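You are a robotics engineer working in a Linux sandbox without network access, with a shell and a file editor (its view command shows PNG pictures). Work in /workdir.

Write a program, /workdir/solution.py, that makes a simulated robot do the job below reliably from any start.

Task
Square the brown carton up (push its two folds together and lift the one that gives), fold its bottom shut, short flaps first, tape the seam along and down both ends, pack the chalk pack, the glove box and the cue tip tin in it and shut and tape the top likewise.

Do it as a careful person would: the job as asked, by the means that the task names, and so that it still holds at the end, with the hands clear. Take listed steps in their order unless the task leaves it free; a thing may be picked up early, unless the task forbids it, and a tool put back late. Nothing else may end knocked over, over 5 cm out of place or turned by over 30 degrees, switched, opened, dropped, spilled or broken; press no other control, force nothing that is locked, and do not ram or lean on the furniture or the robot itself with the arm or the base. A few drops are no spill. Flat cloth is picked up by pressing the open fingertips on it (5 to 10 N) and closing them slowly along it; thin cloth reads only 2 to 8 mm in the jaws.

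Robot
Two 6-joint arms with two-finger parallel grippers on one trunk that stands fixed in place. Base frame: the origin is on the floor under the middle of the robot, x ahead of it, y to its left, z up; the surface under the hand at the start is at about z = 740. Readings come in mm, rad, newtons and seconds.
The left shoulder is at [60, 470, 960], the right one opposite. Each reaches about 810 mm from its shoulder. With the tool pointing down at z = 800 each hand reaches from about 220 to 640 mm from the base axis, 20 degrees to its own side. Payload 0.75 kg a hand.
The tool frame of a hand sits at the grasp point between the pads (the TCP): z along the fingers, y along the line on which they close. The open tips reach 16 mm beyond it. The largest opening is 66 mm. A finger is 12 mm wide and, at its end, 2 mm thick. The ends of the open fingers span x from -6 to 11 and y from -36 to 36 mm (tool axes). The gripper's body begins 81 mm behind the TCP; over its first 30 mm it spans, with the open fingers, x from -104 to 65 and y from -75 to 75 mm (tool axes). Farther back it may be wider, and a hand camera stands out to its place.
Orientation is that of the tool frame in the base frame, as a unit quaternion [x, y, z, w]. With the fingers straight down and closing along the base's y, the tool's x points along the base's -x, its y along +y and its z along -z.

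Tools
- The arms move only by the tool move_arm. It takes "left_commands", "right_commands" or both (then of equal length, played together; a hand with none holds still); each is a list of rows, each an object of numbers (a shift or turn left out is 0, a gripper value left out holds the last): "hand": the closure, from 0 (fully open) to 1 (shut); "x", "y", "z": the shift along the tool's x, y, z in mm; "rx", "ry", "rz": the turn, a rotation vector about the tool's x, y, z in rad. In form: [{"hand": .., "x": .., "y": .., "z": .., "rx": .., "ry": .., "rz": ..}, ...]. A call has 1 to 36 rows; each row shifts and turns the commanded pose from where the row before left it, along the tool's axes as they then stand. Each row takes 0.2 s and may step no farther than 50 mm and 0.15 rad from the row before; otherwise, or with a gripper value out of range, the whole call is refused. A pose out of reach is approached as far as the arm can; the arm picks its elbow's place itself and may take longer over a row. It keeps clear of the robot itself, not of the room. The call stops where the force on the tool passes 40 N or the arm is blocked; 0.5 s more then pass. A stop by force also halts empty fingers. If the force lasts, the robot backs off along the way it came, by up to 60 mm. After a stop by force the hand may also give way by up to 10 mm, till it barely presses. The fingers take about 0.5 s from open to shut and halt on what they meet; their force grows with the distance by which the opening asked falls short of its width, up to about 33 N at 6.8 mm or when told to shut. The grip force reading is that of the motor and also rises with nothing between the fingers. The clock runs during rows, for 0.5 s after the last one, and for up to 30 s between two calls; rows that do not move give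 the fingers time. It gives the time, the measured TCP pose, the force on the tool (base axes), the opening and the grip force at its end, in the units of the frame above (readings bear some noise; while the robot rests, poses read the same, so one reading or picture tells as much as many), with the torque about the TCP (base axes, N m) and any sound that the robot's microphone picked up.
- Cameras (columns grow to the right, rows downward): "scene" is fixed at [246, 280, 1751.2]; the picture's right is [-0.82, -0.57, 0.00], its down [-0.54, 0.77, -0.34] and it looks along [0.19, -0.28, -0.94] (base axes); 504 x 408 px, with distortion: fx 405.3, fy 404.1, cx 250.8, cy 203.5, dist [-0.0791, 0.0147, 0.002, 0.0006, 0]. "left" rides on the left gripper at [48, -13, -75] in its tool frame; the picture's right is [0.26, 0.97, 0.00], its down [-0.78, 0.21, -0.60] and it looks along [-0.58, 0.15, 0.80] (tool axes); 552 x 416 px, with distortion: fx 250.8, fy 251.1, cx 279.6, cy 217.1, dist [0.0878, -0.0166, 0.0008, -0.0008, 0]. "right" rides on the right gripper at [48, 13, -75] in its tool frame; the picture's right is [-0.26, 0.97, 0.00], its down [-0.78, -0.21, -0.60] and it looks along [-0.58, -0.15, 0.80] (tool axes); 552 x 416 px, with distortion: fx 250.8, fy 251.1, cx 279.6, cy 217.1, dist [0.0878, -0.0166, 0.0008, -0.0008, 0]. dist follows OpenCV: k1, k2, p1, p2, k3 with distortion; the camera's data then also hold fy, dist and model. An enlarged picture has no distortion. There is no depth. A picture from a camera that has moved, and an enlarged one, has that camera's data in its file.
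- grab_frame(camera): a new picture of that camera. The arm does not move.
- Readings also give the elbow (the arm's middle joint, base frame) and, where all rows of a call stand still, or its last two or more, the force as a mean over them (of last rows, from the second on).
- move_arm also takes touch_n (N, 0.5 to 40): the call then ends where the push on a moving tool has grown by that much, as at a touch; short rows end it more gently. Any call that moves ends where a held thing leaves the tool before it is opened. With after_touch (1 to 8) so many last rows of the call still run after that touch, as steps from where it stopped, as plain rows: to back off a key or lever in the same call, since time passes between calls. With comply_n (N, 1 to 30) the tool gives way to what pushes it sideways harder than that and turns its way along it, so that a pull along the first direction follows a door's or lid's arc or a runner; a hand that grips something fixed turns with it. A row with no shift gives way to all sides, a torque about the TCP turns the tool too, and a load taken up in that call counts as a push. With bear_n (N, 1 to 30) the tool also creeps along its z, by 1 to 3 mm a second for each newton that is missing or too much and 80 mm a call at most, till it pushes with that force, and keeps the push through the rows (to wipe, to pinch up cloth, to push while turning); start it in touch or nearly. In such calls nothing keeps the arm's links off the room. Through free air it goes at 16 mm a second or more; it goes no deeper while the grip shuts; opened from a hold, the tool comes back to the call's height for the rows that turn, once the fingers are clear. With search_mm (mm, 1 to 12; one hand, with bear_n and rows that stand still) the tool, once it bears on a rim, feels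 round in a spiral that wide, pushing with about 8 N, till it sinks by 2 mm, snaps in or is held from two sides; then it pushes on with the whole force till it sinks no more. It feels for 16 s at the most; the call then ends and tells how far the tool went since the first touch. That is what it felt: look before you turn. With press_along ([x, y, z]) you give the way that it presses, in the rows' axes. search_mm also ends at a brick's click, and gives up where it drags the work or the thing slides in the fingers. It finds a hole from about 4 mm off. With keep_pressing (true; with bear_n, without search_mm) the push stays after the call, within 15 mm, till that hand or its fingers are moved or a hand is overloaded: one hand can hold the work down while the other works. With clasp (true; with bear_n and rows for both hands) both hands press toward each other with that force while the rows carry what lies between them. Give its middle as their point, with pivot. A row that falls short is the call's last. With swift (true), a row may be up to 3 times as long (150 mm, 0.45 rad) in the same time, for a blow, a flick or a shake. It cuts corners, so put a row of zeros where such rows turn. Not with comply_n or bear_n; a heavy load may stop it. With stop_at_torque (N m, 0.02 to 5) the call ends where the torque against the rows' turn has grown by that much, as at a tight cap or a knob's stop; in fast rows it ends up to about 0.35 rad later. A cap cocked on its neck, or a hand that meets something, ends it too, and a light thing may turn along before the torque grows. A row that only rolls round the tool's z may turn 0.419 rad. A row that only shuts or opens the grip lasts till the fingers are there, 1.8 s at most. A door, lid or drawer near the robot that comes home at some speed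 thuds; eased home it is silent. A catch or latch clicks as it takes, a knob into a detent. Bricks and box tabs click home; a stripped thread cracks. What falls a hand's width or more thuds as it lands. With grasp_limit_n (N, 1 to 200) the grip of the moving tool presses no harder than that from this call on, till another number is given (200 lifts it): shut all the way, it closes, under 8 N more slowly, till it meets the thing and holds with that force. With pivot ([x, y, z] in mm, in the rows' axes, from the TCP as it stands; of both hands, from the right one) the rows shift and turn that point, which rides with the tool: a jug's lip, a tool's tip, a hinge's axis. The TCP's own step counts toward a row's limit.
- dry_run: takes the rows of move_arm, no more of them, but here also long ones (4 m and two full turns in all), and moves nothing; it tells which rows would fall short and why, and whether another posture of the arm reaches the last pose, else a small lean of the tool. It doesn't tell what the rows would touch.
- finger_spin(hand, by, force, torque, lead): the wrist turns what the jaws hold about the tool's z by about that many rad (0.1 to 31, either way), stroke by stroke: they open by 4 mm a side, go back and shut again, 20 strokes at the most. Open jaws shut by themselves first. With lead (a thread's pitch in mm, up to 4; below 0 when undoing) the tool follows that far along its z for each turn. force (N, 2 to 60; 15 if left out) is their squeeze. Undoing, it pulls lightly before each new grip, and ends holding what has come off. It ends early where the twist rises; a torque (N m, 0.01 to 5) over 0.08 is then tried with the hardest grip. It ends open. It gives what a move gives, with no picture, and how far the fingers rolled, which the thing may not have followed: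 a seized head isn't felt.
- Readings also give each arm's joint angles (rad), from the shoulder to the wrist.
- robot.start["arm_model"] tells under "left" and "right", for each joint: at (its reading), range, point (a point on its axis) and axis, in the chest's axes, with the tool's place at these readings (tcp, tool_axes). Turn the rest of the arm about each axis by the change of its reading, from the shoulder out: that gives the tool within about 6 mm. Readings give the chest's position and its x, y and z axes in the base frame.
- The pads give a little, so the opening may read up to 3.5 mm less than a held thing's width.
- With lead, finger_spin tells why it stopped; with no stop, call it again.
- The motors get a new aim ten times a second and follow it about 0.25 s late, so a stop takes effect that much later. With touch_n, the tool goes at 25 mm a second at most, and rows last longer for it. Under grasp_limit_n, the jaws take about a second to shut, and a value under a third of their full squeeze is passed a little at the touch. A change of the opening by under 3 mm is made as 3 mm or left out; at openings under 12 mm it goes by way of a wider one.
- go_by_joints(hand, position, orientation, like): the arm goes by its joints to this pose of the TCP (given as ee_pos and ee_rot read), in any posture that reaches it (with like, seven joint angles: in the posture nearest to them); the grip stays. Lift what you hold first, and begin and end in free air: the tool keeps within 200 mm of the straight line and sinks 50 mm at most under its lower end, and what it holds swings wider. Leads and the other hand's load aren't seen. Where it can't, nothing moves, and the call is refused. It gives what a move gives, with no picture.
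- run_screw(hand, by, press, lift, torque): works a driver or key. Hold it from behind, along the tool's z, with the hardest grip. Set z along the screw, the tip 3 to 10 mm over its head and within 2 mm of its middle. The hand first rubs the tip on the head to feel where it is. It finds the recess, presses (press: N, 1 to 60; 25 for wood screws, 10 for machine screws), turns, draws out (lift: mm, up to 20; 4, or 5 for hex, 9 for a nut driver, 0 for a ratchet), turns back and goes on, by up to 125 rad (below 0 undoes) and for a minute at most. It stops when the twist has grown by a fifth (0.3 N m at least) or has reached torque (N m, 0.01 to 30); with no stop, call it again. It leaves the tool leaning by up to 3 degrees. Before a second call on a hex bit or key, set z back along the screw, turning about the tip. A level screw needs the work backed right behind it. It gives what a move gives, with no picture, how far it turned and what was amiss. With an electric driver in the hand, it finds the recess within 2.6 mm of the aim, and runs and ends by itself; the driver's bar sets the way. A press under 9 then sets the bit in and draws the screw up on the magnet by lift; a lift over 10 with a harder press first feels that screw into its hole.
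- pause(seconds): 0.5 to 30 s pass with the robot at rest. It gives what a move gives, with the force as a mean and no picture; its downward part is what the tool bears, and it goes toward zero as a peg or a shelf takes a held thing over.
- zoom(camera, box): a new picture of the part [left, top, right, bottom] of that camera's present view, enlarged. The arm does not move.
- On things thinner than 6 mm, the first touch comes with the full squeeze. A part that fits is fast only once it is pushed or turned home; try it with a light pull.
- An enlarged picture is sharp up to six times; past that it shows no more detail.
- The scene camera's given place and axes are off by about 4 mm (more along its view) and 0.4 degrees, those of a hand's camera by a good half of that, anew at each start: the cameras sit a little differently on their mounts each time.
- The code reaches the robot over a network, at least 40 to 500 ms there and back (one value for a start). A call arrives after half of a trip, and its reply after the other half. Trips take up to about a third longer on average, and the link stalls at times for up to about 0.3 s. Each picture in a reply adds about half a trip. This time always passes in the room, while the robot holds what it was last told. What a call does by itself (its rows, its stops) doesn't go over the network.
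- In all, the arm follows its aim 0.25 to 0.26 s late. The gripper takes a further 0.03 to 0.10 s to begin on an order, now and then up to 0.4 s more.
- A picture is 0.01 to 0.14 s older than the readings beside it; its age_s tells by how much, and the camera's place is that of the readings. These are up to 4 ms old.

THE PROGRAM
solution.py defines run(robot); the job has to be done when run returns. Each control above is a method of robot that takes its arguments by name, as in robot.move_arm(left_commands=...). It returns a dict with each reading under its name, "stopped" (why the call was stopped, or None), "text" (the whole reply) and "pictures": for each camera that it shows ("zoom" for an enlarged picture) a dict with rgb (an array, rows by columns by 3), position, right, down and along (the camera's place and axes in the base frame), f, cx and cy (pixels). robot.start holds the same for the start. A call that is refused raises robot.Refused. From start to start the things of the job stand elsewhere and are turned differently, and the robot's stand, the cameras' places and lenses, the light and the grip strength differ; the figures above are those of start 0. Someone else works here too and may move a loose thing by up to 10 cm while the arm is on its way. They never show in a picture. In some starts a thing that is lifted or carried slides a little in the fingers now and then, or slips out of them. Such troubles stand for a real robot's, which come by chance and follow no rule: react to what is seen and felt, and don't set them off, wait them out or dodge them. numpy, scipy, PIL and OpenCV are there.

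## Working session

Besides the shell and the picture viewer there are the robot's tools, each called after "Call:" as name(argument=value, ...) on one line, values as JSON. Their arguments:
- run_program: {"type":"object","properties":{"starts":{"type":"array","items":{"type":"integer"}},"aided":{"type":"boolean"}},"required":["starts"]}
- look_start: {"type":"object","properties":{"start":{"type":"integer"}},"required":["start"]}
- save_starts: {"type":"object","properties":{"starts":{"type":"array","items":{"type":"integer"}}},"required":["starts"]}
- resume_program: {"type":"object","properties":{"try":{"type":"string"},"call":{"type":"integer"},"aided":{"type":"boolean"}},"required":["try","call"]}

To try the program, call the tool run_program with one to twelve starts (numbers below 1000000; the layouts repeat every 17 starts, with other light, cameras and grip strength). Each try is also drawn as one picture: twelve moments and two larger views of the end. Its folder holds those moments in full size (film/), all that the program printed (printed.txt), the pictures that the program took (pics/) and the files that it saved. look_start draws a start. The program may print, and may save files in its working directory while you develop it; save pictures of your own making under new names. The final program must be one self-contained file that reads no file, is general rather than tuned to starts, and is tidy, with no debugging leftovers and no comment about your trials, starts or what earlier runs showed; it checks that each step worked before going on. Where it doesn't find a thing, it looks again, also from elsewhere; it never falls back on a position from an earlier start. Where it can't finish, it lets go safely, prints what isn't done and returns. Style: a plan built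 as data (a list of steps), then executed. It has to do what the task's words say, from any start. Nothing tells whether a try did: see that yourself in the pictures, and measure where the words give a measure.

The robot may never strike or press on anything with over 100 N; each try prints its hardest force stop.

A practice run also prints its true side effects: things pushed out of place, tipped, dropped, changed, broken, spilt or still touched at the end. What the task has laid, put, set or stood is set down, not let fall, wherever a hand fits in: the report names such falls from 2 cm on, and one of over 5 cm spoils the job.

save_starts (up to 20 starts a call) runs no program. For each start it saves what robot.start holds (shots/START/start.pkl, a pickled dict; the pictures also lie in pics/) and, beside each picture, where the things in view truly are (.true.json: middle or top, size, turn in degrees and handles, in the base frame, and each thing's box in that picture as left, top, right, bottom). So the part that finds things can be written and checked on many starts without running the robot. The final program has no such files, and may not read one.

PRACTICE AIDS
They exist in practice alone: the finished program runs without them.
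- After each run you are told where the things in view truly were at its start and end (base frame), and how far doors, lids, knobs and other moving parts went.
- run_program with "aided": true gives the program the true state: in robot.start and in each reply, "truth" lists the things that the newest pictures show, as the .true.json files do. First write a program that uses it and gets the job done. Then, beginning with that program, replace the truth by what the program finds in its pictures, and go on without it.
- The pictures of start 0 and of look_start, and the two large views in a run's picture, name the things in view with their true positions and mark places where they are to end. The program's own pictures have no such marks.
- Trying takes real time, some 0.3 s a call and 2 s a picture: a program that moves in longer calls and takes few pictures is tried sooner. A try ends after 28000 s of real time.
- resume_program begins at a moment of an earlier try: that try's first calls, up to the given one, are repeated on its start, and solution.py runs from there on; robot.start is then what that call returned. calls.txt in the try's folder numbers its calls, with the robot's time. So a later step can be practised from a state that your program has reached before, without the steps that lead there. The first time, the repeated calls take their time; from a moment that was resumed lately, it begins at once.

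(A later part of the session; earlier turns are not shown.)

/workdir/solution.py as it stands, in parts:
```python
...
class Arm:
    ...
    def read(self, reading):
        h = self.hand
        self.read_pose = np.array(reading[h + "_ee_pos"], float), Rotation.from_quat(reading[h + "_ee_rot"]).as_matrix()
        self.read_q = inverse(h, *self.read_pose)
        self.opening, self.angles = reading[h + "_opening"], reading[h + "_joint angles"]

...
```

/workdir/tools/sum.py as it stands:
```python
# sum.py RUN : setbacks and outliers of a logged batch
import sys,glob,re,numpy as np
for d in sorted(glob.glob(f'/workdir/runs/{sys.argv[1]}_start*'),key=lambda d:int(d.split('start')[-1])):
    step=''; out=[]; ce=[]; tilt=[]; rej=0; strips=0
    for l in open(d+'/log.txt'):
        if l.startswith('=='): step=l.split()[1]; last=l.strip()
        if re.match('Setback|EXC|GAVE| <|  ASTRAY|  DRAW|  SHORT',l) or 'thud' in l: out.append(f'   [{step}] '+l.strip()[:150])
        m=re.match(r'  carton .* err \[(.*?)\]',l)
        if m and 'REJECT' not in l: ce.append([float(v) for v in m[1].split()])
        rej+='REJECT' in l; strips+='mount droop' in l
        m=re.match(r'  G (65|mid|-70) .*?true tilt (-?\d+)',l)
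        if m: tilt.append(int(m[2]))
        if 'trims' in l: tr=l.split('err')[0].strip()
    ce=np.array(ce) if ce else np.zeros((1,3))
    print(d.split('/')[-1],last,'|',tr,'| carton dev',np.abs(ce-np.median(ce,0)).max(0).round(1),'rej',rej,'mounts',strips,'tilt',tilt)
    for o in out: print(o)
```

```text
truly, at the start (base frame, mm): brown carton middle [438.0, -87.0, 742.0], turned -85.0 degrees; chalk pack middle [570.0, 246.0, 753.0], turned 94.0 degrees; brown carton inside top [394.0, -91.0, 818.0], turned -85.0 degrees; glove box middle [458.0, 222.0, 756.0], turned 12.0 degrees; cue tip tin middle [424.0, 88.0, 752.0], turned 31.0 degrees; brown carton front bottom flap middle [350.0, -95.0, 742.0], turned to 0.0 degrees (shut 90.0, open 0.0); brown carton left bottom flap middle [351.0, -60.0, 748.0], turned to 0.0 degrees (shut 90.0, open 0.0); brown carton back bottom flap middle [363.0, -245.0, 751.0], turned to 0.0 degrees (shut 90.0, open 0.0); brown carton left wall middle [435.0, -52.0, 748.0], turned to 2.0 degrees (shut 90.0, open 0.0); brown carton back wall middle [452.0, -237.0, 751.0], turned to 178.0 degrees (shut 90.0, open 0.0); brown carton left top flap middle [520.0, -45.0, 748.0], turned to 0.0 degrees (shut 90.0, open 0.0); brown carton front top flap middle [527.0, -79.0, 742.0], turned to 0.0 degrees (shut 90.0, open 0.0); brown carton back top flap middle [540.0, -229.0, 751.0], turned to 0.0 degrees (shut 90.0, open 0.0)
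truly, at the end (base frame, mm): brown carton middle [365.0, -39.0, 792.0], turned 5.0 degrees; brown carton back top flap middle [383.0, -153.0, 843.0], turned to 90.2 degrees (shut 90.0, open 0.0); brown carton left top flap middle [302.0, -120.0, 839.0], turned to 90.0 degrees (shut 90.0, open 0.0); brown carton front top flap middle [369.0, -77.0, 843.0], turned to 90.3 degrees (shut 90.0, open 0.0); brown carton back wall middle [386.0, -191.0, 792.0], turned to 92.6 degrees (shut 90.0, open 0.0); brown carton right top flap middle [449.0, -109.0, 839.0], turned to 90.3 degrees (shut 90.0, open 0.0); brown carton left wall middle [264.0, -126.0, 792.0], turned to 87.4 degrees (shut 90.0, open 0.0); brown carton right wall middle [487.0, -104.0, 792.0], turned to 87.4 degrees (shut 90.0, open 0.0)
truly, parts that move: brown carton front bottom flap turns from 90 (shut) to 0 (open) degrees: 0 at the start, -1.8 to 90.3 on the way, 90 at the end; brown carton left bottom flap turns from 90 (shut) to 0 (open) degrees: 0 at the start, 0 to 150.3 on the way, 89.7 at the end; brown carton back bottom flap turns from 90 (shut) to 0 (open) degrees: 0 at the start, 0 to 90.3 on the way, 90 at the end; brown carton left wall turns from 90 (shut) to 0 (open) degrees: 2 at the start, 2 to 135 on the way, 87.4 at the end; brown carton back wall turns from 90 (shut) to 0 (open) degrees: 178 at the start, 45 to 178 on the way, 92.6 at the end; brown carton left top flap turns from 90 (shut) to 0 (open) degrees: 0 at the start, 0 to 151 on the way, 90 at the end; brown carton front top flap turns from 90 (shut) to 0 (open) degrees: 0 at the start, -50.5 to 90.3 on the way, 90.3 at the end; brown carton back top flap turns from 90 (shut) to 0 (open) degrees: 0 at the start, -46.4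 to 90.3 on the way, 90.2 at the end

start 139: the program ran to its end; ended at 975 s after 502 calls; force stops 0; side effects: none; picture: runs/118_start139/film.png
truly, at the start (base frame, mm): brown carton middle [405.0, -55.0, 742.0], turned -90.0 degrees; chalk pack middle [589.0, 180.0, 753.0], turned 60.0 degrees; brown carton inside top [360.0, -55.0, 818.0], turned -90.0 degrees; glove box middle [482.0, 286.0, 756.0], turned -53.0 degrees; cue tip tin middle [297.0, 103.0, 752.0], turned 47.0 degrees; brown carton back bottom flap middle [316.0, -205.0, 751.0], turned to 0.0 degrees (shut 90.0, open 0.0); brown carton front bottom flap middle [316.0, -55.0, 742.0], turned to 0.0 degrees (shut 90.0, open 0.0); brown carton left bottom flap middle [320.0, -20.0, 748.0], turned to 0.0 degrees (shut 90.0, open 0.0); brown carton back wall middle [405.0, -205.0, 751.0], turned to 178.0 degrees (shut 90.0, open 0.0); brown carton left wall middle [405.0, -20.0, 748.0], turned to 2.0 degrees (shut 90.0, open 0.0); brown carton back top flap middle [494.0, -205.0, 751.0], turned to 0.0 degrees (shut 90.0, open 0.0); brown carton front top flap middle [494.0, -55.0, 742.0], turned to 0.0 degrees (shut 90.0, open 0.0); brown carton left top flap middle [490.0, -20.0, 748.0], turned to 0.0 degrees (shut 90.0, open 0.0); red tape gun middle [434.0, -463.0, 769.0], turned 5.0 degrees
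truly, at the end (base frame, mm): brown carton middle [362.0, -43.0, 792.0], turned 4.0 degrees; brown carton back top flap middle [376.0, -158.0, 843.0], turned to 90.2 degrees (shut 90.0, open 0.0); brown carton left top flap middle [297.0, -123.0, 839.0], turned to 90.0 degrees (shut 90.0, open 0.0); brown carton front top flap middle [365.0, -81.0, 843.0], turned to 90.3 degrees (shut 90.0, open 0.0); brown carton right top flap middle [444.0, -116.0, 839.0], turned to 90.2 degrees (shut 90.0, open 0.0); brown carton back wall middle [379.0, -196.0, 792.0], turned to 92.5 degrees (shut 90.0, open 0.0); brown carton left wall middle [259.0, -127.0, 792.0], turned to 87.5 degrees (shut 90.0, open 0.0); brown carton right wall middle [482.0, -112.0, 792.0], turned to 87.5 degrees (shut 90.0, open 0.0)
truly, parts that move: brown carton back bottom flap turns from 90 (shut) to 0 (open) degrees: 0 at the start, -1.5 to 90.3 on the way, 90 at the end; brown carton front bottom flap turns from 90 (shut) to 0 (open) degrees: 0 at the start, -1.9 to 90.3 on the way, 90 at the end; brown carton left bottom flap turns from 90 (shut) to 0 (open) degrees: 0 at the start, 0 to 150.6 on the way, 89.7 at the end; brown carton back wall turns from 90 (shut) to 0 (open) degrees: 178 at the start, 45 to 178 on the way, 92.5 at the end; brown carton left wall turns from 90 (shut) to 0 (open) degrees: 2 at the start, 2 to 135 on the way, 87.5 at the end; brown carton back top flap turns from 90 (shut) to 0 (open) degrees: 0 at the start, -44.3 to 90.3 on the way, 90.2 at the end; brown carton front top flap turns from 90 (shut) to 0 (open) degrees: 0 at the start, -45.1 to 90.3 on the way, 90.3 at the end; brown carton left top flap turns from 90 (shut) to 0 (open) degrees: 0 at the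 start, 0 to 151 on the way, 90 at the end
```

```bash
cd /workdir; python3 tools/sum.py 118
```

```text
118_start128 == end t=900 #498 | trims 37 res 0.18 | carton dev [10.4  9.   0.5] rej 0 mounts 2 tilt [0, 0, 0, -2, -1, -1]
118_start129 == end t=828 #472 | trims 37 res 0.21 | carton dev [17.   5.1  0.7] rej 0 mounts 2 tilt [0, 0, 0, -1, 0, 0]
118_start130 == end t=887 #528 | trims 37 res 0.32 | carton dev [ 5.4 17.4  1.3] rej 0 mounts 2 tilt [0, 0, 0, 0, 0, 0]
   [12] Setback while trying to pack the glove box: a move was stopped: stopped in row 5 (left hand): the held thing left the tool; the commanded pose is now 
118_start131 == end t=855 #462 | trims 37 res 0.17 | carton dev [7.5 8.3 0.8] rej 0 mounts 2 tilt [0, 0, 0, 0, 0, 0]
118_start132 == end t=924 #480 | trims 37 res 0.19 | carton dev [ 8.9 11.9  0.8] rej 1 mounts 2 tilt [1, 1, 1, 0, 1, 1]
118_start133 == end t=964 #489 | trims 37 res 0.22 | carton dev [6.7 6.  1.3] rej 0 mounts 2 tilt [0, 0, 0, 0, 0, 1]
118_start134 == end t=847 #497 | trims 37 res 0.25 | carton dev [6.3 4.3 0.6] rej 0 mounts 2 tilt [0, 0, 0, 0, 0, 0]
   [1] DRAW chalk pack [648.6 157.6  44.8] [622.7 141.  766. ] [543.2 183.2 766. ]
118_start135 == end t=1126 #506 | trims 37 res 0.19 | carton dev [ 5.  12.7  0.8] rej 2 mounts 2 tilt [0, 0, 0, 0, 0, 0]
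118_start136 == end t=852 #500 | trims 37 res 0.23 | carton dev [11.3  7.7  0.7] rej 0 mounts 2 tilt [1, 1, 1, 0, 1, 1]
118_start137 == end t=776 #446 | trims 37 res 0.34 | carton dev [4.6 6.6 0.6] rej 0 mounts 2 tilt [0, 1, 1, 0, 0, 0]
118_start138 == end t=999 #493 | trims 37 res 0.20 | carton dev [6.  3.6 0.5] rej 0 mounts 2 tilt [0, 1, 0, -1, 0, 0]
   [6] Setback while trying to tape the bottom: a move was stopped: stopped in row 7 (right hand): the held thing left the tool; the commanded pose is now th
118_start139 == end t=974 #502 | trims 37 res 0.20 | carton dev [6.1 4.8 0.7] rej 0 mounts 2 tilt [0, 0, 0, 0, 0, 0]
   [1] DRAW chalk pack [586.3 185.   60.1] [573.1 175.2 766. ] [494.  218.1 766. ]
```

```bash
cd /workdir && ls src && cat src/p*.py > solution.py && python3 -c "import ast;ast.parse(open('solution.py').read())" && wc -l solution.py && cp solution.py final_v2.py && grep -nE "open\(|truth|imwrite|pickle|\.save\(" solution.py | head; grep -niE "start [0-9]|trial|run [0-9]|debug" solution.py | head
```

```text
p1_base.py
p2_see.py
p3_job.py
p4_steps.py
p5_items.py
p6_carton.py
p7_tape.py
p8_pack.py
p9_plan.py
2227 solution.py
1412:def pop_open(job, height):
1448:    if not any(pop_open(job, height) for height in (8, 10, 6.5, 9)):
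610:                for trial in (x + move, x - move):
611:                    score = cover(views, build(trial), colour)[0]
613:                        x, best = trial, score
634:    def cameras(trial):
635:        return [(view.C, view.R @ turn([*angles, 0])) for view, angles in zip(views, trial[n:].reshape(-1, 2))]
637:    def residuals(trial):
638:        shape = build(tuple(trial[:n]))
639:        return np.concatenate([misfit(camera, shape, match) for camera, match in zip(cameras(trial), matches)])
763:    def residuals(trial):
764:        shape = on_table(flat, trial)
```

Call:
run_program(starts=[140,141,142,143,144,145,146,147,148,149,150,151], aided=false)

```text
start 140: the program ran to its end; ended at 834 s after 466 calls; force stops 0; side effects: none; picture: runs/119_start140/film.png
truly, at the start (base frame, mm): brown carton middle [424.0, -56.0, 742.0], turned -114.0 degrees; chalk pack middle [512.0, 155.0, 753.0], turned -159.0 degrees; brown carton inside top [383.0, -38.0, 818.0], turned -114.0 degrees; glove box middle [352.0, 291.0, 756.0], turned -149.0 degrees; cue tip tin middle [283.0, 110.0, 752.0], turned -2.0 degrees; brown carton back bottom flap middle [283.0, -158.0, 751.0], turned to 0.0 degrees (shut 90.0, open 0.0); brown carton back wall middle [365.0, -193.0, 751.0], turned to 178.0 degrees (shut 90.0, open 0.0); brown carton right bottom flap middle [273.0, -192.0, 744.0], turned to -0.0 degrees (shut 90.0, open 0.0); brown carton front bottom flap middle [343.0, -20.0, 742.0], turned to 0.0 degrees (shut 90.0, open 0.0); brown carton right wall middle [350.0, -226.0, 744.0], turned to 2.0 degrees (shut 90.0, open 0.0); brown carton left bottom flap middle [361.0, 10.0, 748.0], turned to 0.0 degrees (shut 90.0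, open 0.0); brown carton left wall middle [438.0, -24.0, 748.0], turned to 2.0 degrees (shut 90.0, open 0.0); brown carton back top flap middle [446.0, -229.0, 751.0], turned to 0.0 degrees (shut 90.0, open 0.0); brown carton right top flap middle [428.0, -259.0, 744.0], turned to -0.0 degrees (shut 90.0, open 0.0); brown carton front top flap middle [506.0, -91.0, 742.0], turned to 0.0 degrees (shut 90.0, open 0.0); brown carton left top flap middle [516.0, -58.0, 748.0], turned to 0.0 degrees (shut 90.0, open 0.0)
truly, at the end (base frame, mm): brown carton middle [367.0, -37.0, 792.0], turned 5.0 degrees; brown carton back top flap middle [384.0, -152.0, 843.0], turned to 90.2 degrees (shut 90.0, open 0.0); brown carton left top flap middle [304.0, -119.0, 839.0], turned to 90.0 degrees (shut 90.0, open 0.0); brown carton front top flap middle [370.0, -75.0, 843.0], turned to 90.3 degrees (shut 90.0, open 0.0); brown carton back wall middle [388.0, -190.0, 792.0], turned to 92.6 degrees (shut 90.0, open 0.0); brown carton right top flap middle [451.0, -108.0, 839.0], turned to 90.2 degrees (shut 90.0, open 0.0); brown carton left wall middle [266.0, -124.0, 792.0], turned to 87.4 degrees (shut 90.0, open 0.0); brown carton back bottom flap middle [384.0, -152.0, 742.0], turned to 90.0 degrees (shut 90.0, open 0.0); brown carton right wall middle [489.0, -103.0, 792.0], turned to 87.4 degrees (shut 90.0, open 0.0)
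truly, parts that move: brown carton back bottom flap turns from 90 (shut) to 0 (open) degrees: 0 at the start, 0 to 90.3 on the way, 90 at the end; brown carton back wall turns from 90 (shut) to 0 (open) degrees: 178 at the start, 45 to 178 on the way, 92.6 at the end; brown carton right bottom flap turns from 90 (shut) to 0 (open) degrees: -0 at the start, -0 to 150.3 on the way, 89.7 at the end; brown carton front bottom flap turns from 90 (shut) to 0 (open) degrees: 0 at the start, -1.7 to 90.3 on the way, 90 at the end; brown carton right wall turns from 90 (shut) to 0 (open) degrees: 2 at the start, 2 to 135 on the way, 87.4 at the end; brown carton left bottom flap turns from 90 (shut) to 0 (open) degrees: 0 at the start, 0 to 150.1 on the way, 89.7 at the end; brown carton left wall turns from 90 (shut) to 0 (open) degrees: 2 at the start, 2 to 135 on the way, 87.4 at the end; brown carton back top flap turns from 90 (shut) to 0 (open) degrees: 0 at the start, -50.4 to 90.3 on the way, 90.2 at the end
The carton is packed and taped.

start 141: the program ran to its end; ended at 856 s after 474 calls; force stops 0; side effects: none; picture: runs/119_start141/film.png
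truly, at the start (base frame, mm): brown carton middle [424.0, -86.0, 742.0], turned -88.0 degrees; chalk pack middle [672.0, 221.0, 753.0], turned -28.0 degrees; brown carton inside top [380.0, -88.0, 818.0], turned -88.0 degrees; glove box middle [469.0, 90.0, 756.0], turned 34.0 degrees; cue tip tin middle [347.0, 236.0, 752.0], turned -24.0 degrees; brown carton left wall middle [423.0, -51.0, 748.0], turned to 2.0 degrees (shut 90.0, open 0.0); brown carton left bottom flap middle [338.0, -55.0, 748.0], turned to 0.0 degrees (shut 90.0, open 0.0); brown carton front bottom flap middle [335.0, -90.0, 742.0], turned to 0.0 degrees (shut 90.0, open 0.0); brown carton left top flap middle [508.0, -48.0, 748.0], turned to 0.0 degrees (shut 90.0, open 0.0); brown carton back bottom flap middle [342.0, -240.0, 751.0], turned to 0.0 degrees (shut 90.0, open 0.0); brown carton front top flap middle [513.0, -83.0, 742.0], turned to 0.0 degrees (shut 90.0, open 0.0); brown carton right bottom flap middle [347.0, -275.0, 744.0], turned to -0.0 degrees (shut 90.0, open 0.0); brown carton back wall middle [431.0, -236.0, 751.0], turned to 178.0 degrees (shut 90.0, open 0.0); brown carton right wall middle [432.0, -271.0, 744.0], turned to 2.0 degrees (shut 90.0, open 0.0); brown carton back top flap middle [519.0, -232.0, 751.0], turned to 0.0 degrees (shut 90.0, open 0.0); brown carton right top flap middle [517.0, -268.0, 744.0], turned to -0.0 degrees (shut 90.0, open 0.0)
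truly, at the end (base frame, mm): brown carton middle [371.0, -37.0, 792.0], turned 5.0 degrees; brown carton back top flap middle [388.0, -151.0, 843.0], turned to 90.3 degrees (shut 90.0, open 0.0); brown carton left top flap middle [308.0, -118.0, 839.0], turned to 90.0 degrees (shut 90.0, open 0.0); brown carton front top flap middle [374.0, -75.0, 843.0], turned to 90.3 degrees (shut 90.0, open 0.0); brown carton back wall middle [392.0, -189.0, 792.0], turned to 92.6 degrees (shut 90.0, open 0.0); brown carton right top flap middle [455.0, -108.0, 839.0], turned to 90.1 degrees (shut 90.0, open 0.0); brown carton left wall middle [270.0, -124.0, 792.0], turned to 87.4 degrees (shut 90.0, open 0.0); brown carton back bottom flap middle [388.0, -151.0, 742.0], turned to 90.0 degrees (shut 90.0, open 0.0); brown carton right wall middle [493.0, -102.0, 792.0], turned to 87.4 degrees (shut 90.0, open 0.0)
truly, parts that move: brown carton left wall turns from 90 (shut) to 0 (open) degrees: 2 at the start, 2 to 135 on the way, 87.4 at the end; brown carton left bottom flap turns from 90 (shut) to 0 (open) degrees: 0 at the start, 0 to 149.5 on the way, 89.7 at the end; brown carton front bottom flap turns from 90 (shut) to 0 (open) degrees: 0 at the start, -2.4 to 90.3 on the way, 90 at the end; brown carton left top flap turns from 90 (shut) to 0 (open) degrees: 0 at the start, 0 to 150.3 on the way, 90 at the end; brown carton back bottom flap turns from 90 (shut) to 0 (open) degrees: 0 at the start, -1.5 to 90.3 on the way, 90 at the end; brown carton front top flap turns from 90 (shut) to 0 (open) degrees: 0 at the start, -49.9 to 90.3 on the way, 90.3 at the end; brown carton right bottom flap turns from 90 (shut) to 0 (open) degrees: -0 at the start, -0 to 150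 on the way, 89.7 at the end; brown carton back wall turns from 90 (shut) to 0 (open) degrees: 178 at the start, 45 to 178 on the way, 92.6 at the end
The carton is packed and taped.

start 142: the program ran to its end; ended at 1035 s after 491 calls; force stops 0; side effects: none; picture: runs/119_start142/film.png
truly, at the start (base frame, mm): brown carton middle [455.0, -55.0, 742.0], turned -90.0 degrees; chalk pack middle [668.0, 146.0, 753.0], turned 9.0 degrees; brown carton inside top [410.0, -55.0, 818.0], turned -90.0 degrees; glove box middle [440.0, 253.0, 756.0], turned 138.0 degrees; cue tip tin middle [547.0, 111.0, 752.0], turned -84.0 degrees; brown carton back bottom flap middle [366.0, -205.0, 751.0], turned to 0.0 degrees (shut 90.0, open 0.0); brown carton back wall middle [455.0, -205.0, 751.0], turned to 178.0 degrees (shut 90.0, open 0.0); brown carton right bottom flap middle [370.0, -240.0, 744.0], turned to -0.0 degrees (shut 90.0, open 0.0); brown carton front bottom flap middle [366.0, -55.0, 742.0], turned to 0.0 degrees (shut 90.0, open 0.0); brown carton right wall middle [455.0, -240.0, 744.0], turned to 2.0 degrees (shut 90.0, open 0.0); brown carton left bottom flap middle [370.0, -20.0, 748.0], turned to 0.0 degrees (shut 90.0, open 0.0); brown carton left wall middle [455.0, -20.0, 748.0], turned to 2.0 degrees (shut 90.0, open 0.0); brown carton back top flap middle [544.0, -205.0, 751.0], turned to 0.0 degrees (shut 90.0, open 0.0); brown carton right top flap middle [540.0, -240.0, 744.0], turned to -0.0 degrees (shut 90.0, open 0.0); brown carton front top flap middle [544.0, -55.0, 742.0], turned to 0.0 degrees (shut 90.0, open 0.0); brown carton left top flap middle [540.0, -20.0, 748.0], turned to 0.0 degrees (shut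 90.0, open 0.0)
truly, at the end (base frame, mm): brown carton middle [399.0, -183.0, 792.0], turned -173.0 degrees; brown carton front top flap middle [395.0, -145.0, 843.0], turned to 90.3 degrees (shut 90.0, open 0.0); brown carton right top flap middle [313.0, -115.0, 839.0], turned to 90.1 degrees (shut 90.0, open 0.0); brown carton back top flap middle [378.0, -69.0, 843.0], turned to 90.3 degrees (shut 90.0, open 0.0); brown carton left top flap middle [460.0, -99.0, 839.0], turned to 90.2 degrees (shut 90.0, open 0.0); brown carton right wall middle [275.0, -122.0, 792.0], turned to 87.5 degrees (shut 90.0, open 0.0); brown carton back wall middle [373.0, -32.0, 792.0], turned to 92.5 degrees (shut 90.0, open 0.0); brown carton front bottom flap middle [395.0, -145.0, 742.0], turned to 90.0 degrees (shut 90.0, open 0.0); brown carton left wall middle [497.0, -93.0, 792.0], turned to 87.5 degrees (shut 90.0, open 0.0)
truly, parts that move: brown carton back bottom flap turns from 90 (shut) to 0 (open) degrees: 0 at the start, 0 to 90.3 on the way, 90 at the end; brown carton back wall turns from 90 (shut) to 0 (open) degrees: 178 at the start, 45 to 178 on the way, 92.5 at the end; brown carton right bottom flap turns from 90 (shut) to 0 (open) degrees: -0 at the start, -0 to 150.1 on the way, 89.7 at the end; brown carton front bottom flap turns from 90 (shut) to 0 (open) degrees: 0 at the start, -1.9 to 90.3 on the way, 90 at the end; brown carton right wall turns from 90 (shut) to 0 (open) degrees: 2 at the start, 2 to 135 on the way, 87.5 at the end; brown carton left bottom flap turns from 90 (shut) to 0 (open) degrees: 0 at the start, 0 to 149.6 on the way, 89.7 at the end; brown carton left wall turns from 90 (shut) to 0 (open) degrees: 2 at the start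, 2 to 135 on the way, 87.5 at the end; brown carton back top flap turns from 90 (shut) to 0 (open) degrees: 0 at the start, -54 to 90.3 on the way, 90.3 at the end
The carton is packed and taped.

start 143: the program ran to its end; ended at 860 s after 468 calls; force stops 0; side effects: none; picture: runs/119_start143/film.png
truly, at the start (base frame, mm): chalk pack middle [432.0, 296.0, 753.0], turned -161.0 degrees; brown carton inside top [300.0, -8.0, 818.0], turned -88.0 degrees; glove box middle [658.0, 180.0, 756.0], turned 106.0 degrees; cue tip tin middle [549.0, -10.0, 752.0], turned -177.0 degrees; brown carton back bottom flap middle [261.0, -159.0, 751.0], turned to 0.0 degrees (shut 90.0, open 0.0); brown carton back wall middle [350.0, -156.0, 751.0], turned to 178.0 degrees (shut 90.0, open 0.0); brown carton front bottom flap middle [256.0, -9.0, 742.0], turned to 0.0 degrees (shut 90.0, open 0.0); brown carton left bottom flap middle [258.0, 26.0, 748.0], turned to 0.0 degrees (shut 90.0, open 0.0); brown carton left wall middle [343.0, 29.0, 748.0], turned to 2.0 degrees (shut 90.0, open 0.0); brown carton back top flap middle [439.0, -152.0, 751.0], turned to 0.0 degrees (shut 90.0, open 0.0); brown carton left top flap middle [428.0, 32.0, 748.0], turned to 0.0 degrees (shut 90.0, open 0.0); brown carton front top flap middle [433.0, -3.0, 742.0], turned to 0.0 degrees (shut 90.0, open 0.0)
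truly, at the end (base frame, mm): brown carton middle [389.0, -188.0, 792.0], turned -173.0 degrees; brown carton front top flap middle [385.0, -150.0, 843.0], turned to 90.2 degrees (shut 90.0, open 0.0); brown carton right top flap middle [304.0, -120.0, 839.0], turned to 90.1 degrees (shut 90.0, open 0.0); brown carton back top flap middle [369.0, -74.0, 843.0], turned to 90.3 degrees (shut 90.0, open 0.0); brown carton left top flap middle [450.0, -105.0, 839.0], turned to 90.3 degrees (shut 90.0, open 0.0); brown carton right wall middle [266.0, -126.0, 792.0], turned to 87.4 degrees (shut 90.0, open 0.0); brown carton back wall middle [365.0, -37.0, 792.0], turned to 92.6 degrees (shut 90.0, open 0.0); brown carton left wall middle [488.0, -99.0, 792.0], turned to 87.4 degrees (shut 90.0, open 0.0)
truly, parts that move: brown carton back bottom flap turns from 90 (shut) to 0 (open) degrees: 0 at the start, 0 to 90.3 on the way, 90 at the end; brown carton back wall turns from 90 (shut) to 0 (open) degrees: 178 at the start, 45 to 178 on the way, 92.6 at the end; brown carton front bottom flap turns from 90 (shut) to 0 (open) degrees: 0 at the start, -1.5 to 90.3 on the way, 90 at the end; brown carton left bottom flap turns from 90 (shut) to 0 (open) degrees: 0 at the start, 0 to 150.1 on the way, 89.7 at the end; brown carton left wall turns from 90 (shut) to 0 (open) degrees: 2 at the start, 2 to 135 on the way, 87.4 at the end; brown carton back top flap turns from 90 (shut) to 0 (open) degrees: 0 at the start, -48.2 to 90.4 on the way, 90.3 at the end; brown carton left top flap turns from 90 (shut) to 0 (open) degrees: 0 at the start, 0 to 150.7 on the way, 90.3 at the end; brown carton front top flap turns from 90 (shut) to 0 (open) degrees: 0 at the start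, -51.7 to 90.3 on the way, 90.2 at the end
The carton is packed and taped.

start 144: the program ran to its end; ended at 902 s after 474 calls; force stops 0; side effects: none; picture: runs/119_start144/film.png
truly, at the start (base frame, mm): brown carton middle [455.0, -55.0, 742.0], turned -90.0 degrees; chalk pack middle [616.0, 193.0, 753.0], turned -109.0 degrees; brown carton inside top [410.0, -55.0, 818.0], turned -90.0 degrees; glove box middle [497.0, 154.0, 756.0], turned -129.0 degrees; cue tip tin middle [409.0, 254.0, 752.0], turned 49.0 degrees; brown carton front bottom flap middle [366.0, -55.0, 742.0], turned to 0.0 degrees (shut 90.0, open 0.0); brown carton back bottom flap middle [366.0, -205.0, 751.0], turned to 0.0 degrees (shut 90.0, open 0.0); brown carton left bottom flap middle [370.0, -20.0, 748.0], turned to 0.0 degrees (shut 90.0, open 0.0); brown carton back wall middle [455.0, -205.0, 751.0], turned to 178.0 degrees (shut 90.0, open 0.0); brown carton left wall middle [455.0, -20.0, 748.0], turned to 2.0 degrees (shut 90.0, open 0.0); brown carton front top flap middle [544.0, -55.0, 742.0], turned to 0.0 degrees (shut 90.0, open 0.0); brown carton left top flap middle [540.0, -20.0, 748.0], turned to 0.0 degrees (shut 90.0, open 0.0); brown carton back top flap middle [544.0, -205.0, 751.0], turned to 0.0 degrees (shut 90.0, open 0.0); red tape gun middle [484.0, -463.0, 769.0], turned 5.0 degrees
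truly, at the end (base frame, mm): brown carton middle [365.0, -42.0, 792.0], turned 6.0 degrees; brown carton back top flap middle [382.0, -156.0, 843.0], turned to 90.3 degrees (shut 90.0, open 0.0); brown carton left top flap middle [302.0, -124.0, 839.0], turned to 90.1 degrees (shut 90.0, open 0.0); brown carton front top flap middle [369.0, -80.0, 843.0], turned to 90.3 degrees (shut 90.0, open 0.0); brown carton back wall middle [386.0, -194.0, 792.0], turned to 92.0 degrees (shut 90.0, open 0.0); brown carton right top flap middle [449.0, -112.0, 839.0], turned to 90.0 degrees (shut 90.0, open 0.0); brown carton left wall middle [264.0, -129.0, 792.0], turned to 88.0 degrees (shut 90.0, open 0.0); brown carton right wall middle [487.0, -107.0, 792.0], turned to 88.0 degrees (shut 90.0, open 0.0)
truly, parts that move: brown carton front bottom flap turns from 90 (shut) to 0 (open) degrees: 0 at the start, -1.8 to 90.3 on the way, 90 at the end; brown carton back bottom flap turns from 90 (shut) to 0 (open) degrees: 0 at the start, 0 to 90.3 on the way, 90 at the end; brown carton left bottom flap turns from 90 (shut) to 0 (open) degrees: 0 at the start, 0 to 149.8 on the way, 89.7 at the end; brown carton back wall turns from 90 (shut) to 0 (open) degrees: 178 at the start, 45 to 178 on the way, 92 at the end; brown carton left wall turns from 90 (shut) to 0 (open) degrees: 2 at the start, 2 to 135 on the way, 88 at the end; brown carton front top flap turns from 90 (shut) to 0 (open) degrees: 0 at the start, -50.7 to 90.3 on the way, 90.3 at the end; brown carton left top flap turns from 90 (shut) to 0 (open) degrees: 0 at the start, 0 to 150.6 on the way, 90.1 at the end; brown carton back top flap turns from 90 (shut) to 0 (open) degrees: 0 at the start, -45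 to 90.3 on the way, 90.3 at the end
The carton is packed and taped.

start 145: the program ran to its end; ended at 1052 s after 583 calls; force stops 0; side effects: none; picture: runs/119_start145/film.png
truly, at the start (base frame, mm): brown carton middle [419.0, -29.0, 742.0], turned -76.0 degrees; chalk pack middle [553.0, 288.0, 753.0], turned -11.0 degrees; brown carton inside top [376.0, -40.0, 818.0], turned -76.0 degrees; glove box middle [359.0, 341.0, 756.0], turned 113.0 degrees; cue tip tin middle [397.0, 142.0, 752.0], turned -5.0 degrees; brown carton front bottom flap middle [333.0, -51.0, 742.0], turned to 0.0 degrees (shut 90.0, open 0.0); brown carton left bottom flap middle [328.0, -16.0, 748.0], turned to 0.0 degrees (shut 90.0, open 0.0); brown carton back bottom flap middle [370.0, -196.0, 751.0], turned to 0.0 degrees (shut 90.0, open 0.0); brown carton left wall middle [410.0, 5.0, 748.0], turned to 2.0 degrees (shut 90.0, open 0.0); brown carton back wall middle [456.0, -174.0, 751.0], turned to 178.0 degrees (shut 90.0, open 0.0); brown carton left top flap middle [493.0, 26.0, 748.0], turned to 0.0 degrees (shut 90.0, open 0.0); brown carton front top flap middle [505.0, -7.0, 742.0], turned to 0.0 degrees (shut 90.0, open 0.0); brown carton back top flap middle [542.0, -153.0, 751.0], turned to 0.0 degrees (shut 90.0, open 0.0); red tape gun middle [505.0, -353.0, 769.0], turned -4.0 degrees
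truly, at the end (base frame, mm): brown carton middle [372.0, -42.0, 792.0], turned 6.0 degrees; brown carton back top flap middle [390.0, -156.0, 843.0], turned to 90.3 degrees (shut 90.0, open 0.0); brown carton left top flap middle [310.0, -124.0, 839.0], turned to 90.0 degrees (shut 90.0, open 0.0); brown carton front top flap middle [376.0, -80.0, 843.0], turned to 90.3 degrees (shut 90.0, open 0.0); brown carton back wall middle [394.0, -194.0, 792.0], turned to 92.6 degrees (shut 90.0, open 0.0); brown carton right top flap middle [457.0, -112.0, 839.0], turned to 90.0 degrees (shut 90.0, open 0.0); brown carton left wall middle [272.0, -129.0, 792.0], turned to 87.4 degrees (shut 90.0, open 0.0); brown carton back bottom flap middle [390.0, -156.0, 742.0], turned to 90.0 degrees (shut 90.0, open 0.0); brown carton right wall middle [495.0, -107.0, 792.0], turned to 87.4 degrees (shut 90.0, open 0.0)
truly, parts that move: brown carton front bottom flap turns from 90 (shut) to 0 (open) degrees: 0 at the start, -2.6 to 90.3 on the way, 90 at the end; brown carton left bottom flap turns from 90 (shut) to 0 (open) degrees: 0 at the start, 0 to 150.2 on the way, 89.7 at the end; brown carton back bottom flap turns from 90 (shut) to 0 (open) degrees: 0 at the start, -1.5 to 90.3 on the way, 90 at the end; brown carton left wall turns from 90 (shut) to 0 (open) degrees: 2 at the start, 2 to 135 on the way, 87.4 at the end; brown carton back wall turns from 90 (shut) to 0 (open) degrees: 178 at the start, 45 to 178 on the way, 92.6 at the end; brown carton left top flap turns from 90 (shut) to 0 (open) degrees: 0 at the start, 0 to 150.8 on the way, 90 at the end; brown carton front top flap turns from 90 (shut) to 0 (open) degrees: 0 at the start, -49.8 to 90.3 on the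 way, 90.3 at the end; brown carton back top flap turns from 90 (shut) to 0 (open) degrees: 0 at the start, -46.6 to 90.3 on the way, 90.3 at the end
Setback while trying to learn how the arms and cameras are misread: the carton was moved during the survey
The carton is packed and taped.

start 146: the program ran to its end; ended at 817 s after 469 calls; force stops 0; side effects: none; picture: runs/119_start146/film.png
truly, at the start (base frame, mm): chalk pack middle [542.0, 228.0, 753.0], turned -133.0 degrees; brown carton inside top [287.0, -62.0, 818.0], turned -79.0 degrees; glove box middle [420.0, 133.0, 756.0], turned 118.0 degrees; cue tip tin middle [294.0, 215.0, 752.0], turned -159.0 degrees; brown carton left wall middle [323.0, -19.0, 748.0], turned to 2.0 degrees (shut 90.0, open 0.0); brown carton left top flap middle [407.0, -2.0, 748.0], turned to 0.0 degrees (shut 90.0, open 0.0); brown carton front top flap middle [417.0, -35.0, 742.0], turned to 0.0 degrees (shut 90.0, open 0.0); brown carton left bottom flap middle [240.0, -35.0, 748.0], turned to 0.0 degrees (shut 90.0, open 0.0); brown carton front bottom flap middle [243.0, -70.0, 742.0], turned to 0.0 degrees (shut 90.0, open 0.0); brown carton back wall middle [360.0, -200.0, 751.0], turned to 178.0 degrees (shut 90.0, open 0.0); brown carton back top flap middle [447.0, -182.0, 751.0], turned to 0.0 degrees (shut 90.0, open 0.0); brown carton back bottom flap middle [273.0, -217.0, 751.0], turned to 0.0 degrees (shut 90.0, open 0.0)
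truly, at the end (base frame, mm): brown carton middle [395.0, -194.0, 792.0], turned -175.0 degrees; brown carton front top flap middle [392.0, -156.0, 843.0], turned to 90.3 degrees (shut 90.0, open 0.0); brown carton right top flap middle [312.0, -122.0, 839.0], turned to 90.0 degrees (shut 90.0, open 0.0); brown carton back top flap middle [379.0, -79.0, 843.0], turned to 90.3 degrees (shut 90.0, open 0.0); brown carton left top flap middle [459.0, -113.0, 839.0], turned to 90.2 degrees (shut 90.0, open 0.0); brown carton right wall middle [274.0, -126.0, 792.0], turned to 87.4 degrees (shut 90.0, open 0.0); brown carton back wall middle [376.0, -41.0, 792.0], turned to 92.6 degrees (shut 90.0, open 0.0); brown carton left wall middle [497.0, -108.0, 792.0], turned to 87.4 degrees (shut 90.0, open 0.0)
truly, parts that move: brown carton left wall turns from 90 (shut) to 0 (open) degrees: 2 at the start, 2 to 135 on the way, 87.4 at the end; brown carton left top flap turns from 90 (shut) to 0 (open) degrees: 0 at the start, -0.1 to 152 on the way, 90.2 at the end; brown carton front top flap turns from 90 (shut) to 0 (open) degrees: 0 at the start, -45 to 90.3 on the way, 90.3 at the end; brown carton left bottom flap turns from 90 (shut) to 0 (open) degrees: 0 at the start, 0 to 150.5 on the way, 89.7 at the end; brown carton front bottom flap turns from 90 (shut) to 0 (open) degrees: 0 at the start, -1.7 to 90.3 on the way, 90 at the end; brown carton back wall turns from 90 (shut) to 0 (open) degrees: 178 at the start, 45 to 178 on the way, 92.6 at the end; brown carton back top flap turns from 90 (shut) to 0 (open) degrees: 0 at the start, -44.4 to 90.3 on the way, 90.3 at the end; brown carton back bottom flap turns from 90 (shut) to 0 (open) degrees: 0 at the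 start, -0.4 to 90.3 on the way, 90 at the end
The carton is packed and taped.

start 147: the program ran to its end; ended at 838 s after 489 calls; force stops 0; side effects: none; picture: runs/119_start147/film.png
truly, at the start (base frame, mm): brown carton middle [427.0, -50.0, 742.0], turned -80.0 degrees; chalk pack middle [603.0, 145.0, 753.0], turned 176.0 degrees; brown carton inside top [383.0, -57.0, 818.0], turned -80.0 degrees; glove box middle [424.0, 163.0, 756.0], turned -155.0 degrees; cue tip tin middle [281.0, 214.0, 752.0], turned 167.0 degrees; brown carton front bottom flap middle [339.0, -64.0, 742.0], turned to 0.0 degrees (shut 90.0, open 0.0); brown carton back bottom flap middle [364.0, -212.0, 751.0], turned to 0.0 degrees (shut 90.0, open 0.0); brown carton left bottom flap middle [337.0, -29.0, 748.0], turned to 0.0 degrees (shut 90.0, open 0.0); brown carton back wall middle [452.0, -198.0, 751.0], turned to 178.0 degrees (shut 90.0, open 0.0); brown carton left wall middle [421.0, -15.0, 748.0], turned to 2.0 degrees (shut 90.0, open 0.0); brown carton front top flap middle [515.0, -35.0, 742.0], turned to 0.0 degrees (shut 90.0, open 0.0); brown carton left top flap middle [505.0, -1.0, 748.0], turned to 0.0 degrees (shut 90.0, open 0.0); brown carton back top flap middle [539.0, -183.0, 751.0], turned to 0.0 degrees (shut 90.0, open 0.0); red tape gun middle [449.0, -411.0, 769.0], turned -9.0 degrees; leaflet middle [748.0, -112.0, 873.0], turned -92.0 degrees
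truly, at the end (base frame, mm): brown carton middle [384.0, -185.0, 792.0], turned -172.0 degrees; brown carton front top flap middle [379.0, -147.0, 843.0], turned to 90.3 degrees (shut 90.0, open 0.0); brown carton right top flap middle [298.0, -117.0, 839.0], turned to 90.1 degrees (shut 90.0, open 0.0); brown carton back top flap middle [363.0, -71.0, 843.0], turned to 90.3 degrees (shut 90.0, open 0.0); brown carton left top flap middle [444.0, -101.0, 839.0], turned to 90.2 degrees (shut 90.0, open 0.0); brown carton right wall middle [260.0, -124.0, 792.0], turned to 87.7 degrees (shut 90.0, open 0.0); brown carton back wall middle [358.0, -33.0, 792.0], turned to 92.3 degrees (shut 90.0, open 0.0); brown carton left wall middle [482.0, -94.0, 792.0], turned to 87.7 degrees (shut 90.0, open 0.0)
truly, parts that move: brown carton front bottom flap turns from 90 (shut) to 0 (open) degrees: 0 at the start, -1.3 to 90.3 on the way, 90 at the end; brown carton back bottom flap turns from 90 (shut) to 0 (open) degrees: 0 at the start, 0 to 90.3 on the way, 90 at the end; brown carton left bottom flap turns from 90 (shut) to 0 (open) degrees: 0 at the start, 0 to 150.7 on the way, 89.7 at the end; brown carton back wall turns from 90 (shut) to 0 (open) degrees: 178 at the start, 45 to 178 on the way, 92.3 at the end; brown carton left wall turns from 90 (shut) to 0 (open) degrees: 2 at the start, 2 to 135 on the way, 87.7 at the end; brown carton front top flap turns from 90 (shut) to 0 (open) degrees: 0 at the start, -53.7 to 90.3 on the way, 90.3 at the end; brown carton left top flap turns from 90 (shut) to 0 (open) degrees: 0 at the start, 0 to 150.7 on the way, 90.2 at the end; brown carton back top flap turns from 90 (shut) to 0 (open) degrees: 0 at the start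, -50.1 to 90.4 on the way, 90.3 at the end
The carton is packed and taped.

start 148: the program ran to its end; ended at 822 s after 456 calls; force stops 0; side effects: none; picture: runs/119_start148/film.png
truly, at the start (base frame, mm): brown carton middle [465.0, -129.0, 742.0], turned -101.0 degrees; chalk pack middle [553.0, 269.0, 753.0], turned -41.0 degrees; brown carton inside top [422.0, -120.0, 818.0], turned -101.0 degrees; glove box middle [413.0, 80.0, 756.0], turned -8.0 degrees; cue tip tin middle [390.0, 193.0, 752.0], turned -8.0 degrees; brown carton front bottom flap middle [378.0, -112.0, 742.0], turned to 0.0 degrees (shut 90.0, open 0.0); brown carton left bottom flap middle [389.0, -78.0, 748.0], turned to 0.0 degrees (shut 90.0, open 0.0); brown carton back bottom flap middle [349.0, -259.0, 751.0], turned to 0.0 degrees (shut 90.0, open 0.0); brown carton left wall middle [472.0, -95.0, 748.0], turned to 2.0 degrees (shut 90.0, open 0.0); brown carton back wall middle [436.0, -276.0, 751.0], turned to 178.0 degrees (shut 90.0, open 0.0); brown carton right bottom flap middle [345.0, -294.0, 744.0], turned to -0.0 degrees (shut 90.0, open 0.0); brown carton front top flap middle [552.0, -147.0, 742.0], turned to 0.0 degrees (shut 90.0, open 0.0); brown carton left top flap middle [555.0, -111.0, 748.0], turned to 0.0 degrees (shut 90.0, open 0.0); brown carton back top flap middle [523.0, -294.0, 751.0], turned to 0.0 degrees (shut 90.0, open 0.0); red tape gun middle [445.0, -510.0, 769.0], turned -3.0 degrees; leaflet middle [766.0, -36.0, 873.0], turned -83.0 degrees
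truly, at the end (base frame, mm): brown carton middle [360.0, -36.0, 792.0], turned 5.0 degrees; brown carton back top flap middle [377.0, -150.0, 843.0], turned to 90.2 degrees (shut 90.0, open 0.0); brown carton left top flap middle [297.0, -118.0, 839.0], turned to 90.0 degrees (shut 90.0, open 0.0); brown carton front top flap middle [363.0, -74.0, 843.0], turned to 90.3 degrees (shut 90.0, open 0.0); brown carton back wall middle [381.0, -188.0, 792.0], turned to 92.6 degrees (shut 90.0, open 0.0); brown carton right top flap middle [444.0, -107.0, 839.0], turned to 90.1 degrees (shut 90.0, open 0.0); brown carton left wall middle [259.0, -123.0, 792.0], turned to 87.4 degrees (shut 90.0, open 0.0); brown carton right wall middle [482.0, -102.0, 792.0], turned to 87.4 degrees (shut 90.0, open 0.0)
truly, parts that move: brown carton front bottom flap turns from 90 (shut) to 0 (open) degrees: 0 at the start, -1.4 to 90.3 on the way, 90 at the end; brown carton left bottom flap turns from 90 (shut) to 0 (open) degrees: 0 at the start, 0 to 149.9 on the way, 89.7 at the end; brown carton back bottom flap turns from 90 (shut) to 0 (open) degrees: 0 at the start, 0 to 90.3 on the way, 90 at the end; brown carton left wall turns from 90 (shut) to 0 (open) degrees: 2 at the start, 2 to 135 on the way, 87.4 at the end; brown carton back wall turns from 90 (shut) to 0 (open) degrees: 178 at the start, 45 to 178 on the way, 92.6 at the end; brown carton right bottom flap turns from 90 (shut) to 0 (open) degrees: -0 at the start, -0 to 150.5 on the way, 89.7 at the end; brown carton front top flap turns from 90 (shut) to 0 (open) degrees: 0 at the start, -48.7 to 90.3 on the way, 90.3 at the end; brown carton left top flap turns from 90 (shut) to 0 (open) degrees: 0 at the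 start, -1 to 150.9 on the way, 90 at the end
The carton is packed and taped.

start 149: the program ran to its end; ended at 914 s after 467 calls; force stops 0; side effects: none; picture: runs/119_start149/film.png
truly, at the start (base frame, mm): brown carton middle [455.0, -55.0, 742.0], turned -90.0 degrees; chalk pack middle [620.0, 269.0, 753.0], turned -163.0 degrees; brown carton inside top [410.0, -55.0, 818.0], turned -90.0 degrees; glove box middle [552.0, 107.0, 756.0], turned 0.0 degrees; cue tip tin middle [470.0, 214.0, 752.0], turned 68.0 degrees; brown carton left bottom flap middle [370.0, -20.0, 748.0], turned to 0.0 degrees (shut 90.0, open 0.0); brown carton front bottom flap middle [366.0, -55.0, 742.0], turned to 0.0 degrees (shut 90.0, open 0.0); brown carton left wall middle [455.0, -20.0, 748.0], turned to 2.0 degrees (shut 90.0, open 0.0); brown carton back bottom flap middle [366.0, -205.0, 751.0], turned to 0.0 degrees (shut 90.0, open 0.0); brown carton right bottom flap middle [370.0, -240.0, 744.0], turned to -0.0 degrees (shut 90.0, open 0.0); brown carton back wall middle [455.0, -205.0, 751.0], turned to 178.0 degrees (shut 90.0, open 0.0); brown carton left top flap middle [540.0, -20.0, 748.0], turned to 0.0 degrees (shut 90.0, open 0.0); brown carton right wall middle [455.0, -240.0, 744.0], turned to 2.0 degrees (shut 90.0, open 0.0); brown carton front top flap middle [544.0, -55.0, 742.0], turned to 0.0 degrees (shut 90.0, open 0.0); brown carton back top flap middle [544.0, -205.0, 751.0], turned to 0.0 degrees (shut 90.0, open 0.0); brown carton right top flap middle [540.0, -240.0, 744.0], turned to -0.0 degrees (shut 90.0, open 0.0)
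truly, at the end (base frame, mm): brown carton middle [367.0, -39.0, 792.0], turned 7.0 degrees; brown carton back top flap middle [387.0, -153.0, 843.0], turned to 90.3 degrees (shut 90.0, open 0.0); brown carton left top flap middle [306.0, -122.0, 839.0], turned to 90.1 degrees (shut 90.0, open 0.0); brown carton front top flap middle [372.0, -77.0, 843.0], turned to 90.3 degrees (shut 90.0, open 0.0); brown carton back wall middle [392.0, -191.0, 792.0], turned to 92.6 degrees (shut 90.0, open 0.0); brown carton right top flap middle [453.0, -108.0, 839.0], turned to 90.2 degrees (shut 90.0, open 0.0); brown carton left wall middle [268.0, -129.0, 792.0], turned to 87.4 degrees (shut 90.0, open 0.0); brown carton back bottom flap middle [387.0, -153.0, 742.0], turned to 90.0 degrees (shut 90.0, open 0.0); brown carton right wall middle [490.0, -102.0, 792.0], turned to 87.4 degrees (shut 90.0, open 0.0)
truly, parts that move: brown carton left bottom flap turns from 90 (shut) to 0 (open) degrees: 0 at the start, 0 to 149.9 on the way, 89.7 at the end; brown carton front bottom flap turns from 90 (shut) to 0 (open) degrees: 0 at the start, -1.8 to 90.3 on the way, 90 at the end; brown carton left wall turns from 90 (shut) to 0 (open) degrees: 2 at the start, 2 to 135 on the way, 87.4 at the end; brown carton back bottom flap turns from 90 (shut) to 0 (open) degrees: 0 at the start, -0.1 to 90.3 on the way, 90 at the end; brown carton right bottom flap turns from 90 (shut) to 0 (open) degrees: -0 at the start, -0 to 150 on the way, 89.7 at the end; brown carton back wall turns from 90 (shut) to 0 (open) degrees: 178 at the start, 45 to 178 on the way, 92.6 at the end; brown carton left top flap turns from 90 (shut) to 0 (open) degrees: 0 at the start, 0 to 150.7 on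 the way, 90.1 at the end; brown carton right wall turns from 90 (shut) to 0 (open) degrees: 2 at the start, 2 to 135 on the way, 87.4 at the end
The carton is packed and taped.

start 150: the program ran to its end; ended at 855 s after 467 calls; force stops 0; side effects: none; picture: runs/119_start150/film.png
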